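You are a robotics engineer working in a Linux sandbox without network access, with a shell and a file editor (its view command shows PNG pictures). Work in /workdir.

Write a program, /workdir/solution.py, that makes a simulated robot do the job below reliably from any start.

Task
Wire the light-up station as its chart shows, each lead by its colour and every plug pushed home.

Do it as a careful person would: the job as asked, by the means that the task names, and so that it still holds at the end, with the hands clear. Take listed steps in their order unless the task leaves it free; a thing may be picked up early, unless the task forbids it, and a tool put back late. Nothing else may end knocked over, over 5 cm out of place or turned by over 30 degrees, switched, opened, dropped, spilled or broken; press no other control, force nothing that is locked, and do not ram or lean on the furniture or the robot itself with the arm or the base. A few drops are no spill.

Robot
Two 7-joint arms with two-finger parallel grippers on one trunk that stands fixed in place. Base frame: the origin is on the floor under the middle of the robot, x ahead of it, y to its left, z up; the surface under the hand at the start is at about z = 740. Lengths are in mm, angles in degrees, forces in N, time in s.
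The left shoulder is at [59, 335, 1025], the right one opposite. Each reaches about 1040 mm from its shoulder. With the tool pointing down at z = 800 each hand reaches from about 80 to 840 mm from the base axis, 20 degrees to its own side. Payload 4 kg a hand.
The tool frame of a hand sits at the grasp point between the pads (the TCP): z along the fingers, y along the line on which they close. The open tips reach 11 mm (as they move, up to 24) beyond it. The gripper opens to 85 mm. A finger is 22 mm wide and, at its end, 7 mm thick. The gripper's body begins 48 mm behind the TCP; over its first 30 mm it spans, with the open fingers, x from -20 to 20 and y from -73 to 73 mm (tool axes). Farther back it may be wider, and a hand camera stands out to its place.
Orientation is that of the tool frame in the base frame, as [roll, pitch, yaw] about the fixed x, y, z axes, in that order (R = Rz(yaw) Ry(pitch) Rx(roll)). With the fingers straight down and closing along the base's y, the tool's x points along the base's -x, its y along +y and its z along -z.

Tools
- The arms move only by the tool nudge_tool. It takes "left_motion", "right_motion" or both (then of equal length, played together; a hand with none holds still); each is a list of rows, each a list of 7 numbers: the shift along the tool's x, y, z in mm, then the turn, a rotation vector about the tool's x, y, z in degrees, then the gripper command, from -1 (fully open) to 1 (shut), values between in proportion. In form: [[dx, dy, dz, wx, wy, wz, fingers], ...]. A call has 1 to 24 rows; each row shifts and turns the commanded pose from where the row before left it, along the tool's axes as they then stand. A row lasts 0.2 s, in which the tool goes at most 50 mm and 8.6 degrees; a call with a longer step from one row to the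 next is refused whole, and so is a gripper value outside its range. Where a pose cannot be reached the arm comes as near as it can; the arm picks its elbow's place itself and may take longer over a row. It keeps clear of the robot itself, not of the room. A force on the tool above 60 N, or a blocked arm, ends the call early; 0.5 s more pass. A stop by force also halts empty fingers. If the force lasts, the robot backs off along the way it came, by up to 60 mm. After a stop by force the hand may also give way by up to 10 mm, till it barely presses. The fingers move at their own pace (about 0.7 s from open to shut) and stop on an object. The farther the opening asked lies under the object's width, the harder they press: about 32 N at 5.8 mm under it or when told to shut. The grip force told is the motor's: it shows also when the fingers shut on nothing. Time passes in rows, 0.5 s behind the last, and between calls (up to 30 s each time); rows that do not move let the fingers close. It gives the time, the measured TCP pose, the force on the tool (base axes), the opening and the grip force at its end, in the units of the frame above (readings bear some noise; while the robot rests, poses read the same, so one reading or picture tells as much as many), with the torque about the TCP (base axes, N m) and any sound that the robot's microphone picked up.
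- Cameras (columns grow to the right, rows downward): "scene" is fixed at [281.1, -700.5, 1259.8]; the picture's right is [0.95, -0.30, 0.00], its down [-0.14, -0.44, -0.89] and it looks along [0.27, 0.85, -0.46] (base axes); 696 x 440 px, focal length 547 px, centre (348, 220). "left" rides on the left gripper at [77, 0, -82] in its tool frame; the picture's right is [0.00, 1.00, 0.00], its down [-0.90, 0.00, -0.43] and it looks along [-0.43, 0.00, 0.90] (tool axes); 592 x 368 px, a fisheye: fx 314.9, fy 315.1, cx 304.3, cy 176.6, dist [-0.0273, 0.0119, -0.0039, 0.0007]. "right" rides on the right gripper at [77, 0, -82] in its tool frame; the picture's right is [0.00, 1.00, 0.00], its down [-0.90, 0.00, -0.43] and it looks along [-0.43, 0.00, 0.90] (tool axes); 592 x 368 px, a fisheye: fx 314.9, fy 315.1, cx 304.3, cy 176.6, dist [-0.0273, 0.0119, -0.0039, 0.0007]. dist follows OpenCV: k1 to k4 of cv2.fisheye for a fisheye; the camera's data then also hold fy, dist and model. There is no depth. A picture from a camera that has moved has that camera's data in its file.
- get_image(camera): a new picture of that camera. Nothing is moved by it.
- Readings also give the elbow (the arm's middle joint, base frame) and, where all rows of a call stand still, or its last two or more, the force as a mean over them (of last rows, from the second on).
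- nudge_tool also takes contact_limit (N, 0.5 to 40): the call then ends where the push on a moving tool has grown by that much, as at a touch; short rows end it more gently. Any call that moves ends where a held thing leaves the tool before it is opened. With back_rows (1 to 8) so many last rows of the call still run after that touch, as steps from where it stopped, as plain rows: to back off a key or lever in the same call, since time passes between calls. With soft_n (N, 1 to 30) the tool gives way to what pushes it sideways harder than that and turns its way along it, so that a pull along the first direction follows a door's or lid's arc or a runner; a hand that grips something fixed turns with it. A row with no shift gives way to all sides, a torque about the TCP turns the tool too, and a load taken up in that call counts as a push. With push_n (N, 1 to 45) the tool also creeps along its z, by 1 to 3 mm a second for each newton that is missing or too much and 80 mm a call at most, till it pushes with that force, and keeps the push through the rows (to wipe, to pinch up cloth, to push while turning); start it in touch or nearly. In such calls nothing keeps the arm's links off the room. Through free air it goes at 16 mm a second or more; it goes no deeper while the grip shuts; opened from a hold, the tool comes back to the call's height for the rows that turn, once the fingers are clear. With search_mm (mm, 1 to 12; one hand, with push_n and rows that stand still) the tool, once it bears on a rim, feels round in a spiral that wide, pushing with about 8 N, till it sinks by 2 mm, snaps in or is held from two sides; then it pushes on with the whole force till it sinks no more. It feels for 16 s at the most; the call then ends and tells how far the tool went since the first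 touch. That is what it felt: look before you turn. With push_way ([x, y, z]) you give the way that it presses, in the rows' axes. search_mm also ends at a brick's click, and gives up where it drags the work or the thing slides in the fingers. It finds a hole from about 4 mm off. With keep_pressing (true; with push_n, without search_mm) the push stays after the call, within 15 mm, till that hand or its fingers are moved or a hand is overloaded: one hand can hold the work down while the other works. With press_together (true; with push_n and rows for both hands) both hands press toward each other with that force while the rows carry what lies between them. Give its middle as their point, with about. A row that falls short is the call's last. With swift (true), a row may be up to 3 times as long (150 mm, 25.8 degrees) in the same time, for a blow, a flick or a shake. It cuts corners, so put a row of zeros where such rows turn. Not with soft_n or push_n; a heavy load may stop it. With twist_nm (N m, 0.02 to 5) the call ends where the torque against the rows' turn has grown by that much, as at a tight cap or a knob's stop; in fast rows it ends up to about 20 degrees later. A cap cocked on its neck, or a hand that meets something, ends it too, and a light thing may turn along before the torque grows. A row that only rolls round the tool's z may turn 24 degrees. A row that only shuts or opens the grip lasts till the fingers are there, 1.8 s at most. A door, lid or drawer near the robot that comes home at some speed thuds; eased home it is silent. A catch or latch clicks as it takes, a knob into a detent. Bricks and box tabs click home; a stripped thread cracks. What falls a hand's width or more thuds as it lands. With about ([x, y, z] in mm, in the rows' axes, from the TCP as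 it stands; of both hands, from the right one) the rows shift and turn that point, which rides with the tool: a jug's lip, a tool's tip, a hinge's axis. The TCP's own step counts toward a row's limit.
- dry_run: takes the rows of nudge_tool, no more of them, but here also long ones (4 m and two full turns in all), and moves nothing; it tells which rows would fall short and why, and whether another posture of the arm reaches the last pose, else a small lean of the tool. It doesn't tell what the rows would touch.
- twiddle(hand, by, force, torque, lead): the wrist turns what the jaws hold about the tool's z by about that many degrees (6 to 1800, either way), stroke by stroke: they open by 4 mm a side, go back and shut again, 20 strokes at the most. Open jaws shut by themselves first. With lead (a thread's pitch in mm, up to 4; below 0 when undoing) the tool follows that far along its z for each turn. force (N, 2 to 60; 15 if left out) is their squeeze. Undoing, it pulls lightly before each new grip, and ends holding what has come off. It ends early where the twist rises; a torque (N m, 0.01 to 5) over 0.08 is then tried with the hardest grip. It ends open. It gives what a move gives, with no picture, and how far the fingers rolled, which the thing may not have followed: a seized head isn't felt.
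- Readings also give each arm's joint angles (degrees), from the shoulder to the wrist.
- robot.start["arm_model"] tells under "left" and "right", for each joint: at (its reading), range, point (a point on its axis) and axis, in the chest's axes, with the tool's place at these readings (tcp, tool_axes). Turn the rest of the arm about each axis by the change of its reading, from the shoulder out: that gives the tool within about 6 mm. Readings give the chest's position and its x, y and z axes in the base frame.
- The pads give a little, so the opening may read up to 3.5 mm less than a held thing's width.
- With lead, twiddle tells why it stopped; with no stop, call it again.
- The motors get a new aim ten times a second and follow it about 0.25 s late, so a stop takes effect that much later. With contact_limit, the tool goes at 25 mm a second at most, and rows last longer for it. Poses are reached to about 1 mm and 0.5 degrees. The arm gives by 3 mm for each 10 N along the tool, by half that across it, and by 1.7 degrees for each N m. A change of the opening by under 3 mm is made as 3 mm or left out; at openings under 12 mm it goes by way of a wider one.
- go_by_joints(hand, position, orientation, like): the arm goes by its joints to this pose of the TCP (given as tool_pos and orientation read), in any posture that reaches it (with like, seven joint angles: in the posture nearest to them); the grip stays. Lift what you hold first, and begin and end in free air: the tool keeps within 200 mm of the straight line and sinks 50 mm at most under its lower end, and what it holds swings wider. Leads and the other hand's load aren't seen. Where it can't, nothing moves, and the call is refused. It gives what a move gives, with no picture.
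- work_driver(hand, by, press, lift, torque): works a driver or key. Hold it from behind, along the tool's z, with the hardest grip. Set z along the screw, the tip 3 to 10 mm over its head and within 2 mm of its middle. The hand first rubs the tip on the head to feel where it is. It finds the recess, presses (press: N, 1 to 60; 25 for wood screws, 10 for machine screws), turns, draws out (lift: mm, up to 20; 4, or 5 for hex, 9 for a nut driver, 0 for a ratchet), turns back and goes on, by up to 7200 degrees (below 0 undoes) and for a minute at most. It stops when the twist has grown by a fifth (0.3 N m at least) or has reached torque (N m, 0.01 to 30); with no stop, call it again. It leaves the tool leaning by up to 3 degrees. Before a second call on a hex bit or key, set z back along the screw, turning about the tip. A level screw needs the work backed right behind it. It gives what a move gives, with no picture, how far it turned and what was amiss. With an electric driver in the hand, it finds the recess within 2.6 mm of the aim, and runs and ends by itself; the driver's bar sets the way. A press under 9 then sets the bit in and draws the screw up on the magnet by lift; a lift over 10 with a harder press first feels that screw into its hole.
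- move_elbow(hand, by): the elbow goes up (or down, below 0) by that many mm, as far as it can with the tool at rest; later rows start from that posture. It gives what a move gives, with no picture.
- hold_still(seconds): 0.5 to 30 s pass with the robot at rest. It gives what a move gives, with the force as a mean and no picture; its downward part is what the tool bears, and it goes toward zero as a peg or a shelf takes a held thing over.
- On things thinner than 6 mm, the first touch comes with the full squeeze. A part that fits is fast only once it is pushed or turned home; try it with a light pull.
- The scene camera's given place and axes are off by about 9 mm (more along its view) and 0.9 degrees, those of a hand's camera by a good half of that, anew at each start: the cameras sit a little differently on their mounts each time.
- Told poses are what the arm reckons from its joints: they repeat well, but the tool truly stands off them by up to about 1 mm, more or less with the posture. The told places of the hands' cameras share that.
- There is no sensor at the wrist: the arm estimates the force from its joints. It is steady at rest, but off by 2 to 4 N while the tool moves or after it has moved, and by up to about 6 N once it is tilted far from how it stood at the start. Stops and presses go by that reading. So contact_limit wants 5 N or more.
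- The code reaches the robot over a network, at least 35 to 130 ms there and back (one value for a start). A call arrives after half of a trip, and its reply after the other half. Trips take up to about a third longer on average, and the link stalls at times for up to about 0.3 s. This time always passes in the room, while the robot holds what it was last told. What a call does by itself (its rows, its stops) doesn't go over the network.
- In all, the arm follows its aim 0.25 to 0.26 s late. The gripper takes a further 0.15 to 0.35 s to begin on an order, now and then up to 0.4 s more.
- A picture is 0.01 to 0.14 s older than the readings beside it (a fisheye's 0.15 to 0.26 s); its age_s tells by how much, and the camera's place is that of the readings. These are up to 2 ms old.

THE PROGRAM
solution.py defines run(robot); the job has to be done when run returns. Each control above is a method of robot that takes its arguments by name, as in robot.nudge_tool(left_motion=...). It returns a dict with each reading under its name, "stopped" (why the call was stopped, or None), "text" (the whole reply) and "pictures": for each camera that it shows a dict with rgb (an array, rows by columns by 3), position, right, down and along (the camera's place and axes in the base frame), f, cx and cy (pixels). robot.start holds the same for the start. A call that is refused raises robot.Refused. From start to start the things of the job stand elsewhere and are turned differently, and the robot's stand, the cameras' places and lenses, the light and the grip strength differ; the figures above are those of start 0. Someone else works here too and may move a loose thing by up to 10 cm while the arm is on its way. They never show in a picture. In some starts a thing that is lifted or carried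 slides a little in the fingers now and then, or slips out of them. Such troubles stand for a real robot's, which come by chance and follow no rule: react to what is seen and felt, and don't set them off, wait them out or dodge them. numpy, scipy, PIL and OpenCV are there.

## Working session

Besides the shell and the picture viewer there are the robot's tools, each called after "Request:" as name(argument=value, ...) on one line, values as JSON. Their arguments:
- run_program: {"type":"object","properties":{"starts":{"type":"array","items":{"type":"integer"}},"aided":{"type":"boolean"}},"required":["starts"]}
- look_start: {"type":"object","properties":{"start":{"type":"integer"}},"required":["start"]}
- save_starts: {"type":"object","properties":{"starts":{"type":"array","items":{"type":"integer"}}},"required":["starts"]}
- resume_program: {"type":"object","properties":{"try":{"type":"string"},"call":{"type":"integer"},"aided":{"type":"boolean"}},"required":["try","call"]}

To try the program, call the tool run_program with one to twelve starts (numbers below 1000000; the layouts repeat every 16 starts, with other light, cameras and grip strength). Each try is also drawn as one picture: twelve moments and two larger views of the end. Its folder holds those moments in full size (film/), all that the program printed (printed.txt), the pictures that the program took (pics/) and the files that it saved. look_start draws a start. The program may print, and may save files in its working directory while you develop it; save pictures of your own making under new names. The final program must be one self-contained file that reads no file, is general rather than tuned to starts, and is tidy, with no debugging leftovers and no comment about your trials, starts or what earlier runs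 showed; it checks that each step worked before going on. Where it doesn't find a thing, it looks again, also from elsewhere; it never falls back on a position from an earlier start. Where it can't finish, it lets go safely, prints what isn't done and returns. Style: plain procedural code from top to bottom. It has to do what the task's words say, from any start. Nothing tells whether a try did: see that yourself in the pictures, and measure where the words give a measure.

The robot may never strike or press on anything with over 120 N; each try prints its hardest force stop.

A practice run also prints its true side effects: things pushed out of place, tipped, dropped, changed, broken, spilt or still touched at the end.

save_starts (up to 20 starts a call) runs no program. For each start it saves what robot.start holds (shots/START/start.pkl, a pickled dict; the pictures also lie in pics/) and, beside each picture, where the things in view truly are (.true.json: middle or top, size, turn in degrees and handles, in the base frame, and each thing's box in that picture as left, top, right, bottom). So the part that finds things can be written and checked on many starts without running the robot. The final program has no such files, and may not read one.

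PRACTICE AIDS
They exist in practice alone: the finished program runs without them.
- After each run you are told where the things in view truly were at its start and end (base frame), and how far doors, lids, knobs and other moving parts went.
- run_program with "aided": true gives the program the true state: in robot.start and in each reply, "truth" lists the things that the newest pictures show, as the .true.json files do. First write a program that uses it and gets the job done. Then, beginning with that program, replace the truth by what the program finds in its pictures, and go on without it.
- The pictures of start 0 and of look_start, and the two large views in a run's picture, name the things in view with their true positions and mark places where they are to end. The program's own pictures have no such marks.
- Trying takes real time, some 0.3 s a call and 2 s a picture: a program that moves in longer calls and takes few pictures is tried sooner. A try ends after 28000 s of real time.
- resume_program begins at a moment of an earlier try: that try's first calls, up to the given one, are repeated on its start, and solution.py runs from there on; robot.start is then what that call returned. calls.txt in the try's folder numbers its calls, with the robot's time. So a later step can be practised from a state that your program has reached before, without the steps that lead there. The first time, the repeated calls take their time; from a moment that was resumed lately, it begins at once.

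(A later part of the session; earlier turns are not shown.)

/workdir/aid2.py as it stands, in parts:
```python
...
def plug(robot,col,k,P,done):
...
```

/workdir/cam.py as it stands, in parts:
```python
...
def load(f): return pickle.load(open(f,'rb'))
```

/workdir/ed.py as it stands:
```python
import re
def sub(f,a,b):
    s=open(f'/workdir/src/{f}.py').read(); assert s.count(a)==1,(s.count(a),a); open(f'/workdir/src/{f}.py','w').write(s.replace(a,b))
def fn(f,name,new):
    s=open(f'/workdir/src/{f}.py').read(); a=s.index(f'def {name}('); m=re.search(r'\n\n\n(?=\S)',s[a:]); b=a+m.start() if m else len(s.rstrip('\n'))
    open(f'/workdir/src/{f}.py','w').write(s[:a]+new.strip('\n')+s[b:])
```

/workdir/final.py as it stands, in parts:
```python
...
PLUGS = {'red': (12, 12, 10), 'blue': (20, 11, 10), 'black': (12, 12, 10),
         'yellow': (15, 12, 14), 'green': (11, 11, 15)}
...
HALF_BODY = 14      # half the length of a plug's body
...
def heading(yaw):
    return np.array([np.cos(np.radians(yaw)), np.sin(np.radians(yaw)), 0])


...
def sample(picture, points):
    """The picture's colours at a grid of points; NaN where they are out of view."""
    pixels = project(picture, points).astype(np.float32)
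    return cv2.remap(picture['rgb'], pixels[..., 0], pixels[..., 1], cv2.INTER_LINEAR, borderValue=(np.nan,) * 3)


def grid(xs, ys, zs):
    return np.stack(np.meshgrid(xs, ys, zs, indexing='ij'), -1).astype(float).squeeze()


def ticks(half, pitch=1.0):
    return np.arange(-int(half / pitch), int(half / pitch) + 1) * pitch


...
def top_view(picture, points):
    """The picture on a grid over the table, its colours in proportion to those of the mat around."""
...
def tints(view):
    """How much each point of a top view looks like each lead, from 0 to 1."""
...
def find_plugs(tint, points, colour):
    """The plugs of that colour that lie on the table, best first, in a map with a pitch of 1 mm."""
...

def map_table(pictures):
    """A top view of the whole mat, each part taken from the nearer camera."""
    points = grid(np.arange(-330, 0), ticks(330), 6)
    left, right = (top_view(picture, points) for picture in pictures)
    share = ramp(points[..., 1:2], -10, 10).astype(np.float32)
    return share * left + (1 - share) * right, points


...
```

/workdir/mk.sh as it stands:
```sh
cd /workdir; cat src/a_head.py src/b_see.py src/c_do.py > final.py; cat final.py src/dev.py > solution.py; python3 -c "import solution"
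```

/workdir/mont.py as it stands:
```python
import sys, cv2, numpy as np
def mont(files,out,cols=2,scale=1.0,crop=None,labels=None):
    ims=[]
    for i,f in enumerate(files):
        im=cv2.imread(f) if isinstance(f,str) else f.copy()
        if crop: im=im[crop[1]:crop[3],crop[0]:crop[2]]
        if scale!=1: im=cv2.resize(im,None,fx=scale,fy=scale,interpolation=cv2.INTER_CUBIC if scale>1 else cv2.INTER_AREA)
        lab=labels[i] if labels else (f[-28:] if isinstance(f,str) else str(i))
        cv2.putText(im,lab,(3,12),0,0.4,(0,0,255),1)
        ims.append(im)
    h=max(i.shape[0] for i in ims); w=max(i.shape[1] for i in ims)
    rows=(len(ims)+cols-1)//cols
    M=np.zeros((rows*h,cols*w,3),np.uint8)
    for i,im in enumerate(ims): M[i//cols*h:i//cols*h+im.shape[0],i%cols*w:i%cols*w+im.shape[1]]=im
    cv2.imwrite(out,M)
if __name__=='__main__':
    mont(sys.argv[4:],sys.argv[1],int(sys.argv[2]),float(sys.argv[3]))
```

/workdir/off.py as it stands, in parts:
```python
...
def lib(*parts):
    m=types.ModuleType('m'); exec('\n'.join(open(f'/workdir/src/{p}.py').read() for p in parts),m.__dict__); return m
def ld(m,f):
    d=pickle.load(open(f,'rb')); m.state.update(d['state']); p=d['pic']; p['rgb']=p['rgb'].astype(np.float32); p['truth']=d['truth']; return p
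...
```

Request:
run_program(starts=[11212,12013,12814,13615,160012,320013,480014,640015])

```text
start 11212: the program ran to its end; ended at 458 s after 299 calls; force stops 0; side effects: none; picture: runs/034_start11212/film.png
truly, at the start (base frame, mm): red lead middle [635.0, -16.0, 742.0]; red plug middle [637.0, 185.0, 746.0], turned -1.0 degrees; red plug middle [632.0, -217.0, 746.0], turned 179.0 degrees; blue lead middle [537.0, 44.0, 742.0]; blue plug middle [525.0, 245.0, 745.0], turned 3.0 degrees; blue plug middle [547.0, -157.0, 745.0], turned -177.0 degrees; black lead middle [620.0, 52.0, 742.0]; black plug middle [628.0, 253.0, 746.0], turned -3.0 degrees; black plug middle [610.0, -149.0, 746.0], turned 178.0 degrees; yellow lead middle [456.0, 23.0, 742.0]; yellow plug middle [454.0, 226.0, 746.0], turned 0.0 degrees; yellow plug middle [456.0, -180.0, 746.0], turned -180.0 degrees; green lead middle [489.0, -46.0, 742.0]; green plug middle [486.0, 158.0, 745.0], turned 1.0 degrees; green plug middle [491.0, -249.0, 745.0], turned -179.0 degrees; brass guide plate middle [500.0, -445.0, 744.0], turned -86.0 degrees
truly, at the end (base frame, mm): red lead middle [541.0, 119.0, 758.0]; red plug middle [646.0, 175.0, 776.0], turned -90.0 degrees; red plug middle [646.0, 66.0, 776.0], turned -90.0 degrees; blue lead middle [540.0, -98.0, 758.0]; blue plug middle [646.0, -66.0, 776.0], turned -90.0 degrees; blue plug middle [646.0, -130.0, 776.0], turned -90.0 degrees; black lead middle [540.0, 162.0, 758.0]; black plug middle [646.0, 217.0, 776.0], turned -90.0 degrees; black plug middle [646.0, 110.0, 776.0], turned -90.0 degrees; yellow lead middle [543.0, -97.0, 760.0]; yellow plug middle [648.0, -22.0, 776.0], turned -90.0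 degrees; yellow plug middle [648.0, -172.0, 776.0], turned -90.0 degrees; green lead middle [567.0, -118.0, 768.0]; green plug middle [648.0, 22.0, 776.0], turned -90.0 degrees; green plug middle [649.0, -256.0, 776.0], turned -90.0 degrees; brass guide plate middle [500.0, -445.0, 744.0], turned -86.0 degrees
All five leads are plugged in.

start 12013: the program ran to its end; ended at 378 s after 271 calls; force stops 0; side effects: none; picture: runs/034_start12013/film.png
truly, at the start (base frame, mm): red lead middle [620.0, 8.0, 742.0]; red plug middle [617.0, 210.0, 746.0], turned 1.0 degrees; red plug middle [622.0, -193.0, 746.0], turned -179.0 degrees; blue lead middle [549.0, -36.0, 742.0]; blue plug middle [549.0, 165.0, 745.0], turned 0.0 degrees; blue plug middle [547.0, -237.0, 745.0], turned 180.0 degrees; black lead middle [505.0, 54.0, 742.0]; black plug middle [501.0, 255.0, 746.0], turned 1.0 degrees; black plug middle [507.0, -148.0, 746.0], turned -179.0 degrees; yellow lead middle [469.0, -11.0, 742.0]; yellow plug middle [466.0, 192.0, 746.0], turned 1.0 degrees; yellow plug middle [471.0, -214.0, 746.0], turned -179.0 degrees; green lead middle [420.0, 3.0, 742.0]; green plug middle [406.0, 206.0, 745.0], turned 4.0 degrees; green plug middle [432.0, -201.0, 745.0], turned -176.0 degrees
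truly, at the end (base frame, mm): red lead middle [541.0, 121.0, 758.0]; red plug middle [646.0, 175.0, 776.0], turned -90.0 degrees; red plug middle [646.0, 66.0, 776.0], turned -91.0 degrees; blue lead middle [540.0, -96.0, 758.0]; blue plug middle [646.0, -66.0, 776.0], turned -91.0 degrees; blue plug middle [646.0, -130.0, 776.0], turned -89.0 degrees; black lead middle [540.0, 164.0, 759.0]; black plug middle [646.0, 217.0, 776.0], turned -90.0 degrees; black plug middle [646.0, 110.0, 776.0], turned -90.0 degrees; yellow lead middle [543.0, -97.0, 761.0]; yellow plug middle [648.0, -22.0, 776.0], turned -90.0 degrees; yellow plug middle [648.0, -172.0, 776.0], turned -90.0 degrees; green lead middle [567.0, -117.0, 768.0]; green plug middle [648.0, 22.0, 776.0], turned -90.0 degrees; green plug middle [649.0, -256.0, 776.0], turned -90.0 degrees; brass guide plate middle [500.0, -445.0, 744.0], turned -86.0 degrees
All five leads are plugged in.

start 12814: the program ran to its end; ended at 453 s after 305 calls; force stops 0; side effects: none; picture: runs/034_start12814/film.png
truly, at the start (base frame, mm): red lead middle [626.0, 6.0, 742.0]; red plug middle [612.0, 206.0, 746.0], turned 6.0 degrees; red plug middle [636.0, -195.0, 746.0], turned -177.0 degrees; blue lead middle [604.0, -92.0, 742.0]; blue plug middle [609.0, 109.0, 745.0], turned -2.0 degrees; blue plug middle [596.0, -293.0, 745.0], turned 178.0 degrees; black lead middle [556.0, 9.0, 742.0]; black plug middle [546.0, 210.0, 746.0], turned 3.0 degrees; black plug middle [564.0, -192.0, 746.0], turned -177.0 degrees; yellow lead middle [473.0, -33.0, 742.0]; yellow plug middle [478.0, 170.0, 746.0], turned -2.0 degrees; yellow plug middle [466.0, -236.0, 746.0], turned 178.0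 degrees; green lead middle [428.0, -1.0, 742.0]; green plug middle [446.0, 202.0, 745.0], turned -5.0 degrees; green plug middle [407.0, -204.0, 745.0], turned 175.0 degrees
truly, at the end (base frame, mm): red lead middle [541.0, 70.0, 758.0]; red plug middle [646.0, 125.0, 776.0], turned -90.0 degrees; red plug middle [646.0, 16.0, 776.0], turned -90.0 degrees; blue lead middle [540.0, -148.0, 759.0]; blue plug middle [646.0, -116.0, 776.0], turned -90.0 degrees; blue plug middle [646.0, -180.0, 776.0], turned -89.0 degrees; black lead middle [539.0, 113.0, 779.0]; black plug middle [646.0, 167.0, 776.0], turned -90.0 degrees; black plug middle [646.0, 60.0, 776.0], turned -90.0 degrees; yellow lead middle [543.0, -149.0, 760.0]; yellow plug middle [648.0, -72.0, 776.0], turned -90.0 degrees; yellow plug middle [648.0, -222.0, 776.0], turned -90.0 degrees; green lead middle [567.0, -168.0, 767.0]; green plug middle [648.0, -28.0, 776.0], turned -90.0 degrees; green plug middle [648.0, -306.0, 776.0], turned -90.0 degrees; brass guide plate middle [500.0, -495.0, 744.0], turned -86.0 degrees
All five leads are plugged in.

start 13615: the program ran to its end; ended at 553 s after 343 calls; force stops 0; side effects: none; picture: runs/034_start13615/film.png
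truly, at the start (base frame, mm): red lead middle [622.0, -64.0, 742.0]; red plug middle [636.0, 137.0, 746.0], turned -4.0 degrees; red plug middle [607.0, -265.0, 746.0], turned 176.0 degrees; blue lead middle [532.0, -56.0, 744.0]; blue plug middle [515.0, 144.0, 745.0], turned 3.0 degrees; blue plug middle [540.0, -257.0, 745.0], turned 178.0 degrees; black lead middle [550.0, -51.0, 742.0]; black plug middle [595.0, 145.0, 746.0], turned -15.0 degrees; black plug middle [495.0, -244.0, 746.0], turned 170.0 degrees; yellow lead middle [465.0, -132.0, 742.0]; yellow plug middle [460.0, 71.0, 746.0], turned 1.0 degrees; yellow plug middle [468.0, -335.0, 746.0], turned -179.0 degrees; green lead middle [429.0, -138.0, 742.0]; green plug middle [430.0, 65.0, 745.0], turned 0.0 degrees; green plug middle [427.0, -342.0, 745.0], turned 180.0 degrees; brass guide plate middle [500.0, -545.0, 744.0], turned -86.0 degrees
truly, at the end (base frame, mm): red lead middle [541.0, 18.0, 757.0]; red plug middle [646.0, 75.0, 776.0], turned -90.0 degrees; red plug middle [646.0, -34.0, 776.0], turned -90.0 degrees; blue lead middle [540.0, -196.0, 757.0]; blue plug middle [646.0, -166.0, 776.0], turned -90.0 degrees; blue plug middle [646.0, -230.0, 776.0], turned -90.0 degrees; black lead middle [540.0, 63.0, 759.0]; black plug middle [646.0, 117.0, 776.0], turned -90.0 degrees; black plug middle [646.0, 10.0, 776.0], turned -90.0 degrees; yellow lead middle [543.0, -198.0, 760.0]; yellow plug middle [648.0, -122.0, 776.0], turned -90.0 degrees; yellow plug middle [648.0, -272.0, 776.0], turned -90.0 degrees; green lead middle [567.0, -218.0, 767.0]; green plug middle [648.0, -78.0, 776.0], turned -90.0 degrees; green plug middle [648.0, -356.0, 776.0], turned -91.0 degrees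; brass guide plate middle [500.0, -545.0, 744.0], turned -86.0 degrees
All five leads are plugged in.

start 160012: the program ran to its end; ended at 871 s after 578 calls; force stops 1, the hardest at 60 N; side effects: none; picture: runs/034_start160012/film.png
truly, at the start (base frame, mm): red lead middle [635.0, -16.0, 742.0]; red plug middle [637.0, 185.0, 746.0], turned -1.0 degrees; red plug middle [632.0, -217.0, 746.0], turned 179.0 degrees; blue lead middle [537.0, 44.0, 742.0]; blue plug middle [525.0, 245.0, 745.0], turned 3.0 degrees; blue plug middle [547.0, -157.0, 745.0], turned -177.0 degrees; black lead middle [620.0, 52.0, 742.0]; black plug middle [628.0, 253.0, 746.0], turned -3.0 degrees; black plug middle [610.0, -149.0, 746.0], turned 178.0 degrees; yellow lead middle [456.0, 23.0, 742.0]; yellow plug middle [454.0, 226.0, 746.0], turned 0.0 degrees; yellow plug middle [456.0, -180.0, 746.0], turned -180.0 degrees; green lead middle [489.0, -46.0, 742.0]; green plug middle [486.0, 158.0, 745.0], turned 1.0 degrees; green plug middle [491.0, -249.0, 745.0], turned -179.0 degrees; brass guide plate middle [500.0, -445.0, 744.0], turned -86.0 degrees
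truly, at the end (base frame, mm): red lead middle [557.0, 81.0, 759.0]; red plug middle [646.0, 175.0, 776.0], turned 135.0 degrees; red plug middle [646.0, 65.0, 775.0], turned 18.0 degrees; blue lead middle [564.0, -74.0, 765.0]; blue plug middle [646.0, -66.0, 777.0], turned -90.0 degrees; blue plug middle [644.0, -128.0, 776.0], turned -95.0 degrees; black lead middle [552.0, 155.0, 764.0]; black plug middle [646.0, 217.0, 776.0], turned -90.0 degrees; black plug middle [646.0, 110.0, 776.0], turned -90.0 degrees; yellow lead middle [543.0, -98.0, 759.0]; yellow plug middle [648.0, -22.0, 776.0], turned -90.0 degrees; yellow plug middle [648.0, -172.0, 776.0], turned -90.0 degrees; green lead middle [567.0, -117.0, 771.0]; green plug middle [648.0, 22.0, 776.0], turned -90.0 degrees; green plug middle [649.0, -256.0, 776.0], turned -90.0 degrees; brass guide plate middle [500.0, -445.0, 744.0], turned -86.0 degrees
All five leads are plugged in.

start 320013: the program ran to its end; ended at 392 s after 272 calls; force stops 0; side effects: none; picture: runs/034_start320013/film.png
truly, at the start (base frame, mm): red lead middle [620.0, 8.0, 742.0]; red plug middle [617.0, 209.0, 746.0], turned 1.0 degrees; red plug middle [622.0, -193.0, 746.0], turned -179.0 degrees; blue lead middle [549.0, -36.0, 742.0]; blue plug middle [549.0, 165.0, 745.0], turned 0.0 degrees; blue plug middle [547.0, -237.0, 745.0], turned 180.0 degrees; black lead middle [505.0, 54.0, 742.0]; black plug middle [501.0, 255.0, 746.0], turned 1.0 degrees; black plug middle [507.0, -148.0, 746.0], turned -179.0 degrees; yellow lead middle [469.0, -12.0, 742.0]; yellow plug middle [466.0, 191.0, 746.0], turned 1.0 degrees; yellow plug middle [471.0, -215.0, 746.0], turned -179.0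 degrees; green lead middle [420.0, 2.0, 742.0]; green plug middle [406.0, 205.0, 745.0], turned 4.0 degrees; green plug middle [432.0, -201.0, 745.0], turned -176.0 degrees; brass guide plate middle [500.0, -445.0, 744.0], turned -86.0 degrees
truly, at the end (base frame, mm): red lead middle [541.0, 120.0, 758.0]; red plug middle [646.0, 175.0, 776.0], turned -90.0 degrees; red plug middle [646.0, 66.0, 776.0], turned -90.0 degrees; blue lead middle [540.0, -96.0, 758.0]; blue plug middle [646.0, -66.0, 776.0], turned -90.0 degrees; blue plug middle [646.0, -130.0, 777.0], turned -89.0 degrees; black lead middle [540.0, 164.0, 759.0]; black plug middle [646.0, 217.0, 776.0], turned -90.0 degrees; black plug middle [646.0, 110.0, 776.0], turned -90.0 degrees; yellow lead middle [543.0, -97.0, 760.0]; yellow plug middle [648.0, -22.0, 776.0], turned -90.0 degrees; yellow plug middle [648.0, -172.0, 776.0], turned -90.0 degrees; green lead middle [567.0, -117.0, 767.0]; green plug middle [648.0, 22.0, 776.0], turned -90.0 degrees; green plug middle [648.0, -256.0, 776.0], turned -90.0 degrees; brass guide plate middle [500.0, -445.0, 744.0], turned -86.0 degrees
All five leads are plugged in.

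start 480014: the program ran to its end; ended at 451 s after 305 calls; force stops 0; side effects: none; picture: runs/034_start480014/film.png
truly, at the start (base frame, mm): red lead middle [626.0, 6.0, 742.0]; red plug middle [612.0, 206.0, 746.0], turned 6.0 degrees; red plug middle [636.0, -195.0, 746.0], turned -177.0 degrees; blue lead middle [604.0, -92.0, 742.0]; blue plug middle [609.0, 109.0, 745.0], turned -2.0 degrees; blue plug middle [596.0, -293.0, 745.0], turned 178.0 degrees; black lead middle [556.0, 9.0, 742.0]; black plug middle [546.0, 210.0, 746.0], turned 3.0 degrees; black plug middle [564.0, -192.0, 746.0], turned -177.0 degrees; yellow lead middle [473.0, -33.0, 742.0]; yellow plug middle [478.0, 170.0, 746.0], turned -2.0 degrees; yellow plug middle [466.0, -236.0, 746.0], turned 178.0 degrees; green lead middle [428.0, -1.0, 742.0]; green plug middle [446.0, 202.0, 745.0], turned -5.0 degrees; green plug middle [407.0, -204.0, 745.0], turned 175.0 degrees
truly, at the end (base frame, mm): red lead middle [541.0, 70.0, 758.0]; red plug middle [646.0, 125.0, 776.0], turned -90.0 degrees; red plug middle [646.0, 16.0, 776.0], turned -90.0 degrees; blue lead middle [540.0, -147.0, 759.0]; blue plug middle [646.0, -116.0, 776.0], turned -90.0 degrees; blue plug middle [646.0, -180.0, 776.0], turned -89.0 degrees; black lead middle [540.0, 112.0, 759.0]; black plug middle [646.0, 167.0, 776.0], turned -90.0 degrees; black plug middle [646.0, 60.0, 776.0], turned -90.0 degrees; yellow lead middle [543.0, -149.0, 760.0]; yellow plug middle [648.0, -72.0, 776.0], turned -90.0 degrees; yellow plug middle [648.0, -222.0, 776.0], turned -90.0 degrees; green lead middle [567.0, -168.0, 768.0]; green plug middle [648.0, -28.0, 776.0], turned -90.0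 degrees; green plug middle [648.0, -306.0, 776.0], turned -90.0 degrees; brass guide plate middle [500.0, -495.0, 744.0], turned -86.0 degrees
All five leads are plugged in.

start 640015: the program ran to its end; ended at 495 s after 323 calls; force stops 0; side effects: none; picture: runs/034_start640015/film.png
truly, at the start (base frame, mm): red lead middle [622.0, -64.0, 742.0]; red plug middle [636.0, 137.0, 746.0], turned -4.0 degrees; red plug middle [607.0, -264.0, 746.0], turned 176.0 degrees; blue lead middle [532.0, -56.0, 744.0]; blue plug middle [515.0, 144.0, 745.0], turned 3.0 degrees; blue plug middle [540.0, -256.0, 745.0], turned 178.0 degrees; black lead middle [550.0, -51.0, 742.0]; black plug middle [595.0, 145.0, 746.0], turned -15.0 degrees; black plug middle [495.0, -243.0, 746.0], turned 170.0 degrees; yellow lead middle [465.0, -132.0, 742.0]; yellow plug middle [460.0, 71.0, 746.0], turned 1.0 degrees; yellow plug middle [468.0, -335.0, 746.0], turned -179.0 degrees; green lead middle [429.0, -138.0, 742.0]; green plug middle [430.0, 65.0, 745.0], turned 0.0 degrees; green plug middle [427.0, -342.0, 745.0], turned 180.0 degrees
truly, at the end (base frame, mm): red lead middle [541.0, 19.0, 757.0]; red plug middle [646.0, 75.0, 776.0], turned -90.0 degrees; red plug middle [646.0, -34.0, 776.0], turned -90.0 degrees; blue lead middle [540.0, -192.0, 757.0]; blue plug middle [646.0, -166.0, 776.0], turned -90.0 degrees; blue plug middle [646.0, -230.0, 776.0], turned -90.0 degrees; black lead middle [540.0, 64.0, 759.0]; black plug middle [646.0, 117.0, 776.0], turned -90.0 degrees; black plug middle [646.0, 10.0, 776.0], turned -90.0 degrees; yellow lead middle [543.0, -198.0, 760.0]; yellow plug middle [648.0, -122.0, 776.0],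 turned -90.0 degrees; yellow plug middle [648.0, -272.0, 776.0], turned -90.0 degrees; green lead middle [567.0, -217.0, 767.0]; green plug middle [648.0, -78.0, 776.0], turned -90.0 degrees; green plug middle [649.0, -356.0, 776.0], turned -90.0 degrees; brass guide plate middle [500.0, -545.0, 744.0], turned -86.0 degrees
All five leads are plugged in.
```

View /workdir/runs/033_start4804/film.png

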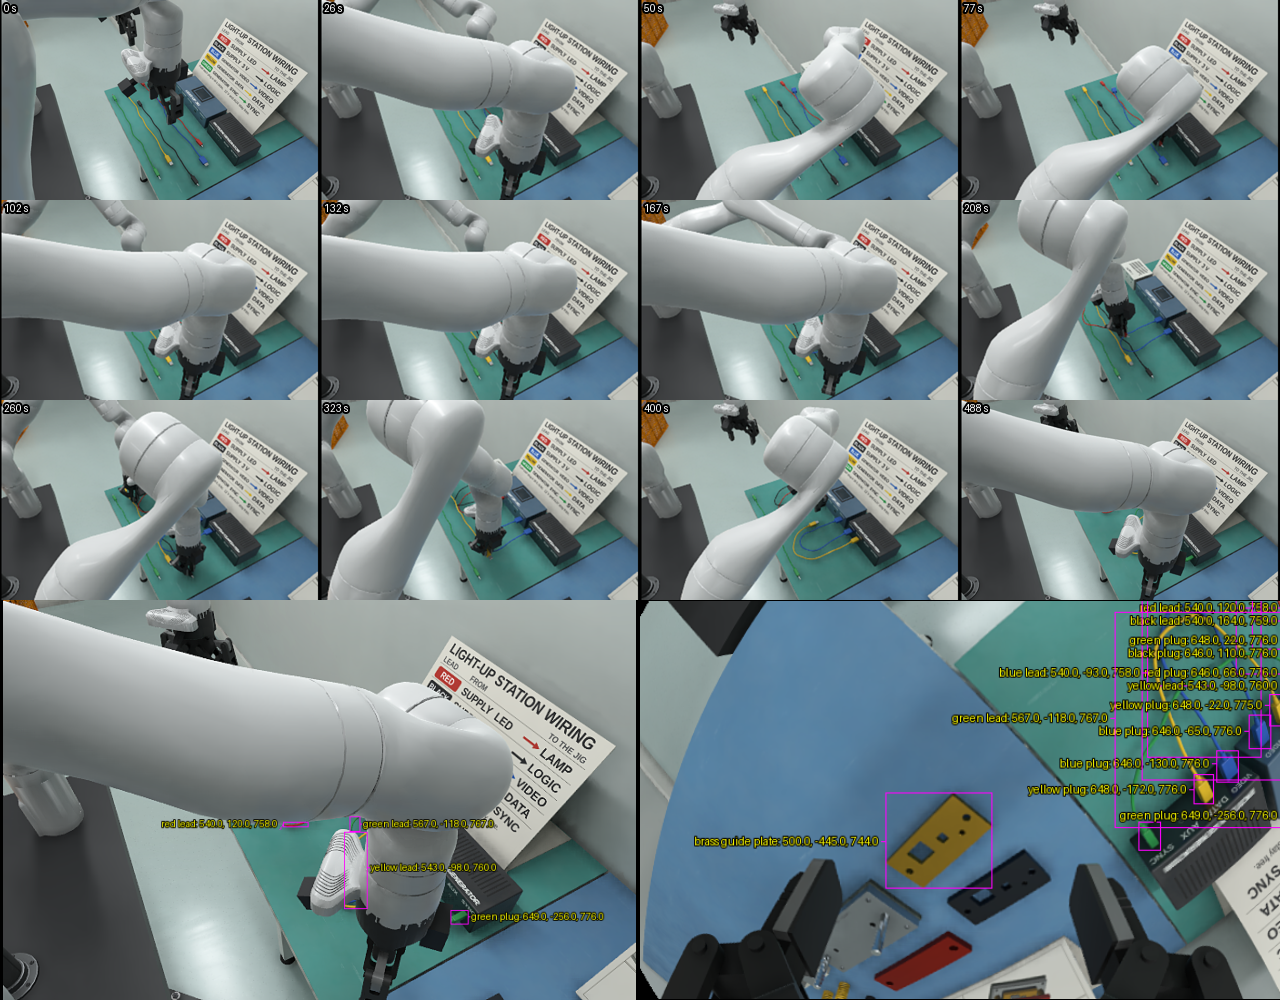

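View /workdir/runs/034_start160012/film.png

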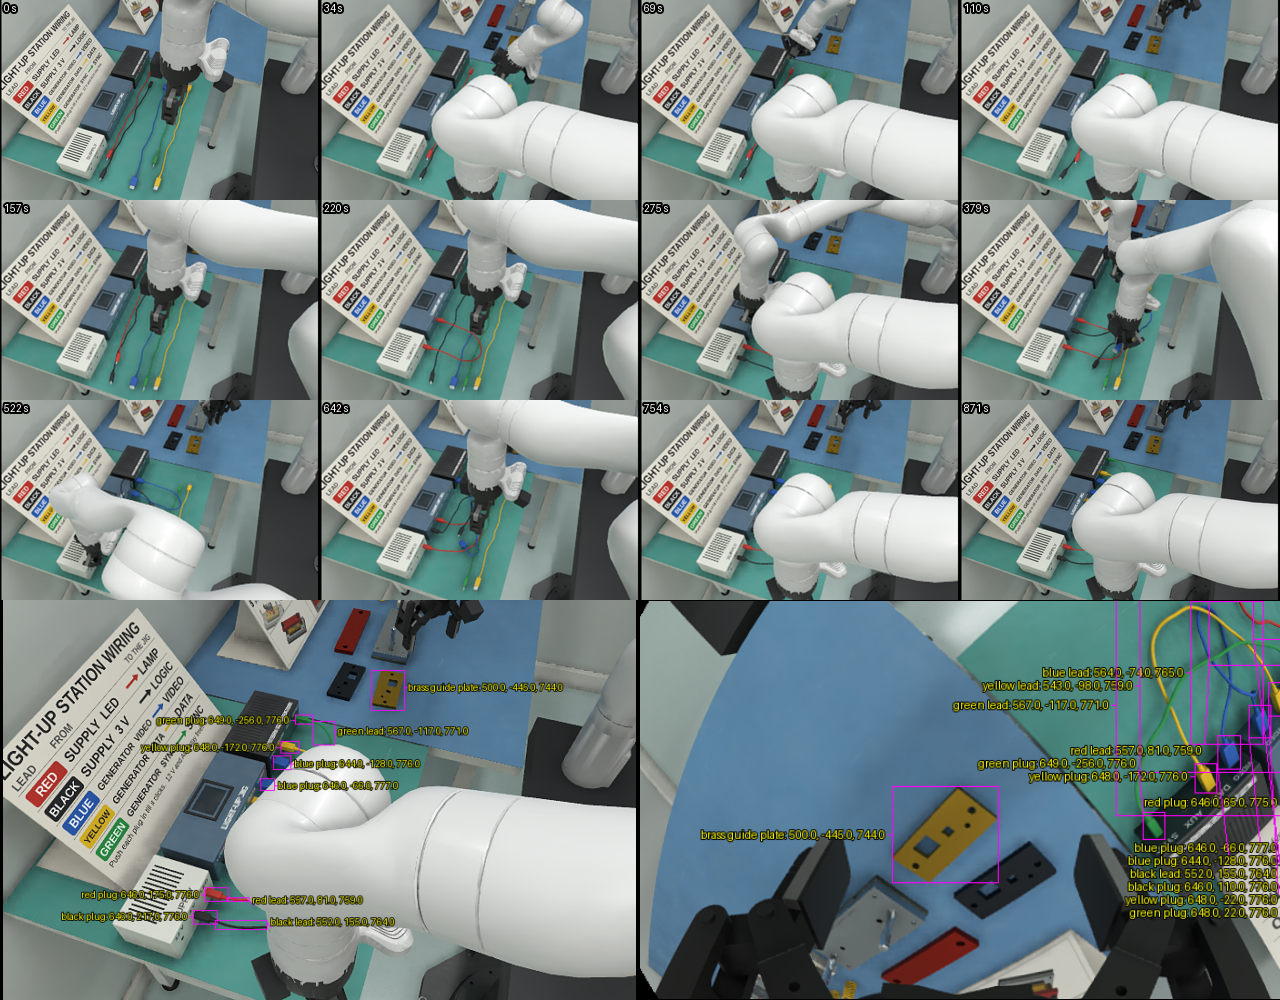

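```bash
cd /workdir; md5sum solution.py final.py; ls runs/034_start160012; ls runs/034_start160012/pics | wc -l; grep -v "nudge_tool$\|hold_still$\|get_image$" runs/034_start160012/calls.txt | cut -c1-150 | head -40
```

```text
49c766a4d74cde4fd108f11fad0acea8  solution.py
49c766a4d74cde4fd108f11fad0acea8  final.py
calls.txt
film
film.png
pics
printed.txt
solution.py
164
```

```bash
cd /workdir; sh mk.sh; md5sum final.py
```

```text
49c766a4d74cde4fd108f11fad0acea8  final.py
```

Request:
run_program(starts=[160012])

```text
start 160012: the program ran to its end; ended at 450 s after 311 calls; force stops 0; side effects: none; picture: runs/035_start160012/film.png
truly, at the start (base frame, mm): red lead middle [635.0, -16.0, 742.0]; red plug middle [637.0, 185.0, 746.0], turned -1.0 degrees; red plug middle [632.0, -217.0, 746.0], turned 179.0 degrees; blue lead middle [537.0, 44.0, 742.0]; blue plug middle [525.0, 245.0, 745.0], turned 3.0 degrees; blue plug middle [547.0, -157.0, 745.0], turned -177.0 degrees; black lead middle [620.0, 52.0, 742.0]; black plug middle [628.0, 253.0, 746.0], turned -3.0 degrees; black plug middle [610.0, -149.0, 746.0], turned 178.0 degrees; yellow lead middle [456.0, 23.0, 742.0]; yellow plug middle [454.0, 226.0, 746.0], turned 0.0 degrees; yellow plug middle [456.0, -180.0, 746.0], turned -180.0 degrees; green lead middle [489.0, -46.0, 742.0]; green plug middle [486.0, 158.0, 745.0], turned 1.0 degrees; green plug middle [491.0, -249.0, 745.0], turned -179.0 degrees; brass guide plate middle [500.0, -445.0, 744.0], turned -86.0 degrees
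truly, at the end (base frame, mm): red lead middle [541.0, 120.0, 758.0]; red plug middle [646.0, 175.0, 776.0], turned -90.0 degrees; red plug middle [646.0, 66.0, 776.0], turned -90.0 degrees; blue lead middle [540.0, -98.0, 758.0]; blue plug middle [646.0, -66.0, 776.0], turned -90.0 degrees; blue plug middle [646.0, -130.0, 776.0], turned -90.0 degrees; black lead middle [540.0, 163.0, 759.0]; black plug middle [646.0, 217.0, 776.0], turned -90.0 degrees; black plug middle [646.0, 110.0, 776.0], turned -90.0 degrees; yellow lead middle [543.0, -97.0, 760.0]; yellow plug middle [648.0, -22.0, 776.0], turned -90.0 degrees; yellow plug middle [648.0, -172.0, 776.0], turned -90.0 degrees; green lead middle [567.0, -118.0, 767.0]; green plug middle [648.0, 22.0, 776.0], turned -90.0 degrees; green plug middle [648.0, -256.0, 776.0], turned -90.0 degrees; brass guide plate middle [500.0, -445.0, 744.0], turned -86.0 degrees
All five leads are plugged in.
```

```bash
cd /workdir; cp final.py solution.py; python3 br.py 'runs/035*'; ls runs/034_start160012/pics | grep png | tr '\n' ' '; echo; cat runs/034_start160012/pics/$(ls runs/034_start160012/pics | grep json | sed -n 25p); echo; cat off.py; awk '$2>205 && $2<440 {printf "%s:%s%s ", $1, $2, ($4=="get_image"?"I":($4=="hold_still"?"h":""))}' runs/034_start160012/calls.txt
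```

```text
035_start160012 [660.1 0.2 740. 0.] [660. 0.8 740.2 0.1] s0:10 rake(red [ -28 -218] -88 0) s1:10 rake(red [-23 182] 88 0) s2:10 rake(black [-31 252] 68 0) s3:10 shift(green [-174 155] 88 0) [-170 235 5] s4:10 RED + + s5:8 BLACK + + s6:6 BLUE + + s7:4 YELLOW + + s8:2 GREEN + + s9:0
000_left.png 000_right.png 000_scene.png 005_left.png 008_left.png 012_left.png 015_left.png 019_left.png 022_left.png 026_left.png 029_left.png 036_right.png 039_right.png 043_right.png 046_right.png 050_right.png 053_right.png 057_right.png 060_right.png 067_left.png 069_right.png 083_left.png 085_right.png 099_left.png 101_right.png 115_left.png 117_right.png 122_left.png 138_left.png 140_right.png 144_left.png 152_right.png 182_left.png 184_right.png 188_left.png 195_right.png 225_left.png 227_right.png 232_left.png 238_right.png 260_left.png 262_right.png 266_left.png 280_left.png 282_right.png 286_left.png 293_right.png 366_left.png 368_right.png 372_left.png 375_right.png 379_left.png 381_right.png 426_left.png 428_right.png 432_left.png 434_right.png 438_left.png 440_right.png 445_left.png 455_left.png 457_right.png 462_right.png 476_left.png 479_right.png 483_right.png 504_left.png 506_right.png 510_left.png 526_left.png 528_right.png 532_left.png 549_left.png 551_right.png 556_left.png 562_right.png 590_left.png 592_right.png 596_left.png 602_right.png 630_left.png 632_right.png 
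{"position": [381.8, -150.5, 1096.9], "right": [-0.002, 1.0, -0.0028], "down": [0.904, 0.003, 0.4274], "along": [0.4274, -0.0017, -0.904], "f": 314.9, "cx": 304.3, "cy": 176.6, "fy": 315.1, "dist": [-0.0273, 0.0119, -0.0039, 0.0007], "model": "fisheye", "age_s": 0.239}
import pickle,glob,sys,time,types
import numpy as np,cv2
from mont import mont
def lib(*parts):
    m=types.ModuleType('m'); exec('\n'.join(open(f'/workdir/src/{p}.py').read() for p in parts),m.__dict__); return m
def ld(m,f):
    d=pickle.load(open(f,'rb')); m.state.update(d['state']); p=d['pic']; p['rgb']=p['rgb'].astype(np.float32); p['truth']=d['truth']; return p
BGR={'red':(0,0,255),'black':(255,255,255),'blue':(255,80,0),'yellow':(0,255,255),'green':(0,255,0)}
def topview(m,pics,pts):
    a,b=(np.nan_to_num(m.sample(p,pts)) for p in pics); s=(pts[...,1]>0)[...,None]
    return np.where(s,a,b)[::-1,::-1,::-1].astype(np.uint8).copy()
def maskview(t): return np.clip(sum(t[c][...,None]*np.array(BGR[c]) for c in t),0,255)[::-1,::-1].astype(np.uint8).copy()
def mark(im,pts,plugs,m):
    for p in plugs:
        f=lambda q:(int(pts[0,-1,1]-q[1]),int(pts[-1,0,0]-q[0]))
        cv2.arrowedLine(im,f(p['place']),f(p['place']+24*m.heading(p['yaw'])),(255,0,255),1); cv2.putText(im,f"{p['score']:.2f}",f(p['place']+[9,10,0]),0,.35,(255,255,255),1)
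143:205.4 144:208.3 145:210.2 146:211.0 147:212.4 148:213.3 149:216.5 150:219.2 151:220.2h 152:220.3I 153:221.4h 154:221.4I 155:224.2 156:227.4 157:228.5h 158:228.5I 159:229.5 160:232.8 161:234.0 162:236.4 163:237.4h 164:237.5I 165:238.6 166:241.8 167:243.0 168:243.9 169:246.8 170:250.6 171:251.7 172:252.9 173:253.7 174:256.2 175:257.2 176:258.0 177:259.5 178:260.6 179:262.8 180:265.2 181:266.4 182:267.1 183:270.1 184:271.9 185:272.7 186:274.2 187:275.2 188:279.2 189:282.1 190:283.1h 191:283.2I 192:284.3h 193:284.3I 194:286.5 195:289.6 196:290.7h 197:290.8I 198:291.8 199:294.9 200:296.8 201:298.9 202:299.9h 203:299.9I 204:301.0 205:304.1 206:305.3 207:306.2 208:306.8 209:308.6 210:309.9 211:310.9 212:313.2 213:314.0 214:314.7 215:315.5 216:316.5 217:318.2 218:319.4 219:320.6 220:322.5 221:324.4 222:325.5h 223:325.5I 224:326.6h 225:326.7I 226:328.7 227:330.7 228:331.7h 229:331.8I 230:333.3 231:336.5 232:337.8 233:338.6 234:340.4 235:341.1 236:342.9 237:344.1 238:345.2 239:346.9 240:348.9 241:349.9h 242:350.0I 243:351.0h 244:351.1I 245:353.1 246:355.6 247:356.7h 248:356.7I 249:359.0 250:362.2 251:363.3 252:365.5 253:366.6h 254:366.6I 255:367.8 256:370.9 257:372.3 258:373.2 259:374.8 260:377.8 261:379.0 262:380.2 263:381.0 264:384.1 265:385.9 266:386.6 267:388.2 268:389.9 269:393.1 270:395.6 271:396.8 272:397.6 273:399.8 274:400.6 275:401.3 276:403.3 277:404.1 278:404.8 279:406.7 280:407.5 281:408.3 282:410.4 283:411.3 284:412.0 285:414.0 286:414.8 287:415.6 288:417.5 289:418.2 290:419.0 291:420.9 292:421.7 293:422.5 294:424.3 295:425.1 296:425.8 297:427.8 298:428.6 299:429.4 300:431.3 301:432.2 302:432.9 303:434.9 304:435.6 305:436.4 306:438.5 
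```

```bash
cd /workdir; cat > pv.py <<'EOF'
"""top views from the pics of a clean run: pv.py RUN wallx wally  a,b a,b ..."""
import sys,json,numpy as np,cv2
from mont import mont
d='runs/'+sys.argv[1]+'/pics/'; X,Y=float(sys.argv[2]),float(sys.argv[3])
P=np.stack(np.meshgrid(np.arange(-300,30),np.arange(-320,321),[6],indexing='ij'),-1).squeeze().astype(float)
def top(n):
    c=json.load(open(d+n+'.json')); im=cv2.imread(d+n+'.png')
    x,y,z=np.moveaxis((P+[X,Y,740]-c['position'])@np.column_stack([c['right'],c['down'],c['along']]),-1,0)
    r=np.hypot(x,y)+1e-9; a=np.arctan2(r,z); s=a*np.polyval([*c['dist'][::-1],1],a*a)/r
    return cv2.remap(im,(c['cx']+c['f']*s*x).astype('f4'),(c['cy']+c['fy']*s*y).astype('f4'),cv2.INTER_LINEAR)
V=[];L=[]
for a in sys.argv[4:]:
    l,r=a.split(','); V.append(np.where(P[...,1:2]>0,top(l+'_left'),top(r+'_right'))[::-1,::-1].copy()); L.append(a)
cols=3 if len(V)>4 else 2
mont(V,'v/a.png',cols,{3:.8,2:1.0}[cols],labels=L)
EOF
python3 pv.py 034_start160012 660 0 182,184 225,227 260,262 280,282 366,368 426,428 455,457 476,479 504,506 526,528 549,551 630,632
```

```text
(no output)
```

View /workdir/v/a.png

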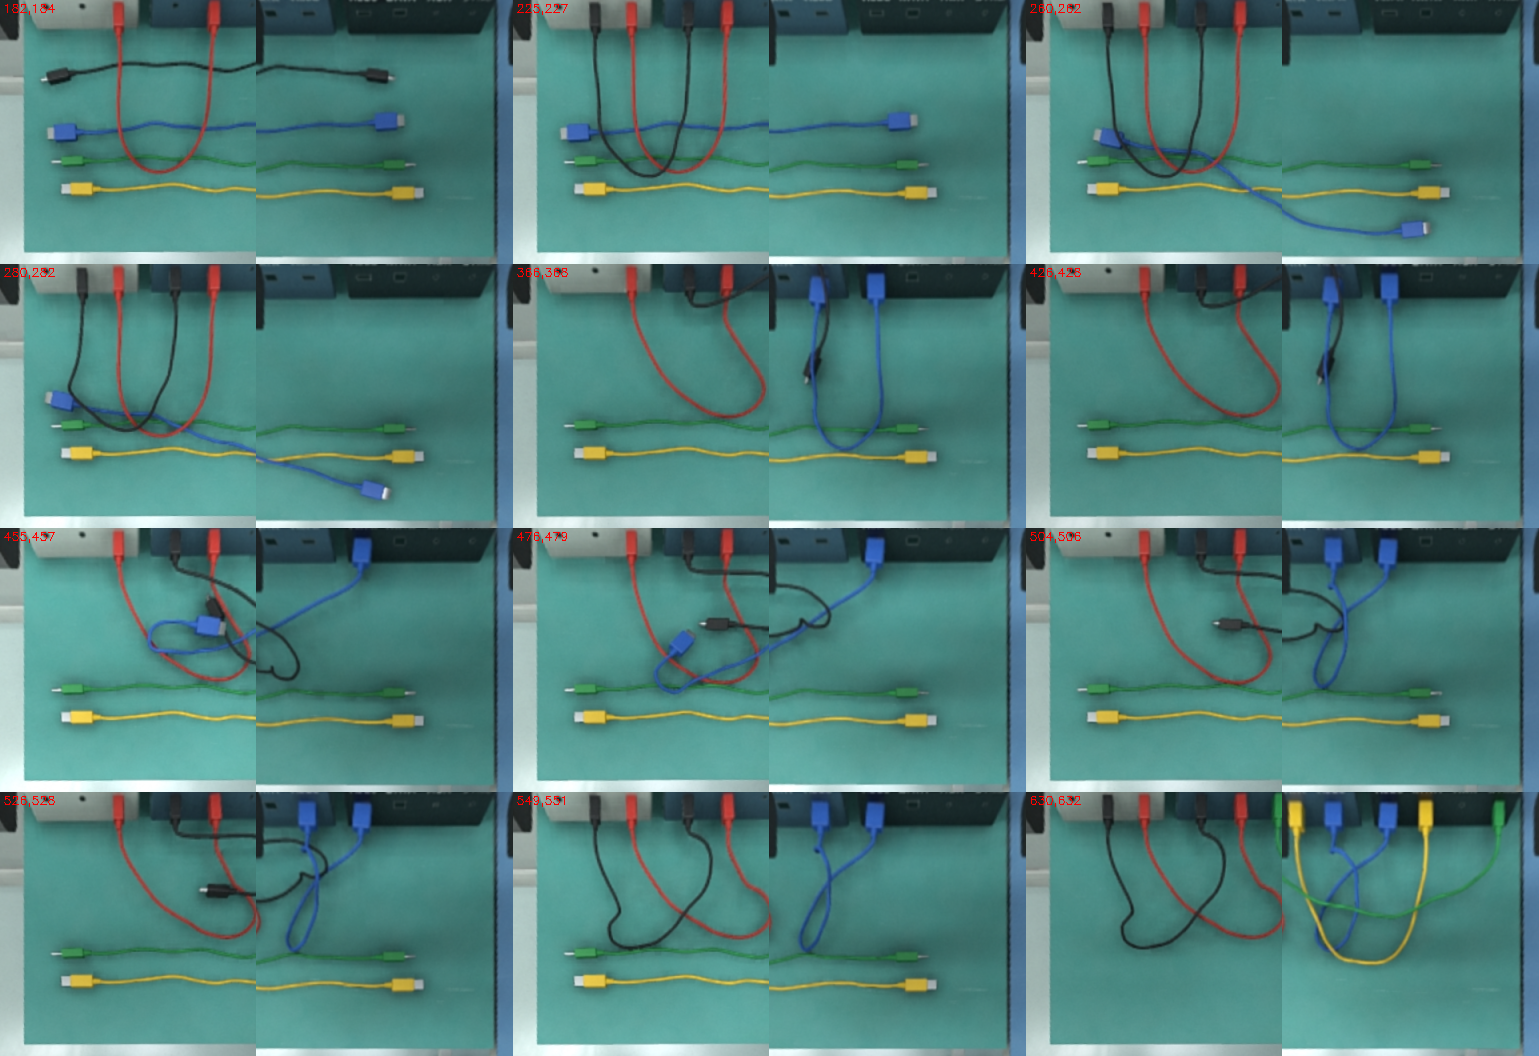

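```bash
cd /workdir; python3 - <<'EOF'
import cv2,glob
from mont import mont
d='runs/034_start160012/'
V=[cv2.resize(cv2.imread(d+f'pics/{n}.png')[20:260,150:450],None,fx=1.7,fy=1.7) for n in ('232_left','266_left','286_left','445_left','462_right')]
print(sorted(glob.glob(d+'film/*')))
f=cv2.imread(sorted(glob.glob(d+'film/*'))[7]); print(f.shape)
V.append(cv2.resize(f[180:400,240:515],(510,408)))
mont(V,'v/a.png',3,1.0,labels=['232','266','286','445','462','379s'])
EOF
```

```text
['runs/034_start160012/film/00_0s.png', 'runs/034_start160012/film/01_34s.png', 'runs/034_start160012/film/02_69s.png', 'runs/034_start160012/film/03_110s.png', 'runs/034_start160012/film/04_157s.png', 'runs/034_start160012/film/05_220s.png', 'runs/034_start160012/film/06_275s.png', 'runs/034_start160012/film/07_379s.png', 'runs/034_start160012/film/08_522s.png', 'runs/034_start160012/film/09_642s.png', 'runs/034_start160012/film/10_754s.png', 'runs/034_start160012/film/11_871s.png']
(400, 640, 3)
```

View /workdir/v/a.png

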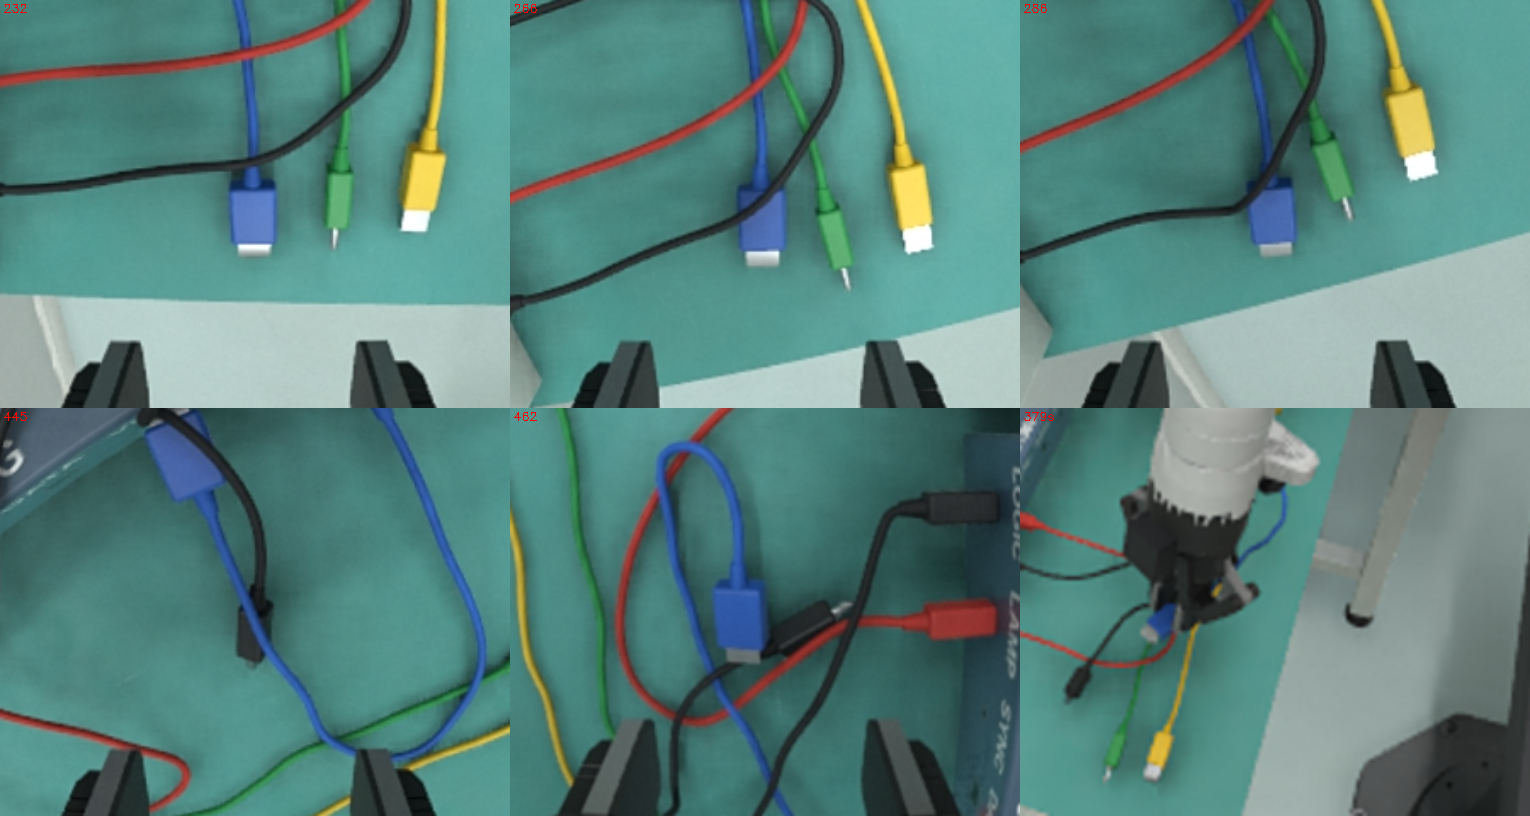

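```bash
cd /workdir; cat > e.py <<'EOF'
from ed import *
sub('b_see','''def map_table(''','''def cord_across(tint, points, plug):
    """The area of the plug's body that is hidden under the cords of other leads."""
    along, across = ((points - plug['place']) @ heading(plug['yaw'] + turn) for turn in (0, 90))
    body = (abs(along) < HALF_BODY + 2) & (abs(across) < PLUGS[plug['colour']][0] / 2 + 2)
    others = sum(tint[colour] for colour in tint if colour != plug['colour'])
    return cv2.morphologyEx(others, cv2.MORPH_OPEN, np.ones((3, 3), np.uint8))[body].sum()


def map_table(''')
EOF
python3 e.py; cat > t11.py <<'EOF'
from off import *
from multiprocessing import Pool
import re
def job(d):
    m=lib('a_head','b_see'); out=[]; last=None
    for l in open(d+'/log.txt'):
        a=re.match(r'> take \((\w+) \[ *(-?\d+)\. +(-?\d+)\.\] (-?[\d.]+)',l)
        if a: last=a.groups()
        b=re.match(r'  pic (\d+) take',l)
        if b and last:
            f=glob.glob(d+f'/p{int(b.group(1)):03d}_*')[0]; p=ld(m,f); c=last[0]; x,y=float(last[1]),float(last[2])
            pts=m.grid(x+m.ticks(55),y+m.ticks(55),6); t=m.tints(m.top_view(p,pts))
            S=[q for q in m.find_plugs(t,pts,c) if np.hypot(*(q['place'][:2]-[x,y]))<20]
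            if S: out.append((round(float(m.cord_across(t,pts,S[0]))),f,c,np.nan_to_num(m.sample(p,pts))[::-1,::-1,::-1].astype(np.uint8)))
    return out
if __name__=='__main__':
    D=sorted(x for a in sys.argv[1:] for x in glob.glob(a))
    with Pool(3) as p: R=sorted((x for r in p.map(job,D) for x in r),key=lambda r:-r[0])
    print(len(R),[r[0] for r in R[:50]])
    mont([cv2.resize(r[3],None,fx=1.6,fy=1.6) for r in R[:24]],'v/a.png',8,1.0,labels=[f'{r[0]} {r[2]} {r[1].split("/")[1]}' for r in R[:24]])
EOF
python3 t11.py 'runs/01[67]*' 'runs/02[36789]*' 'runs/03[05]*'
```

```text
614 [107, 107, 106, 106, 74, 60, 51, 46, 33, 30, 27, 24, 22, 20, 19, 18, 17, 16, 15, 12, 12, 12, 11, 11, 9, 9, 9, 8, 5, 4, 4, 4, 4, 3, 3, 3, 3, 3, 2, 2, 1, 1, 1, 1, 0, 0, 0, 0, 0, 0]
```

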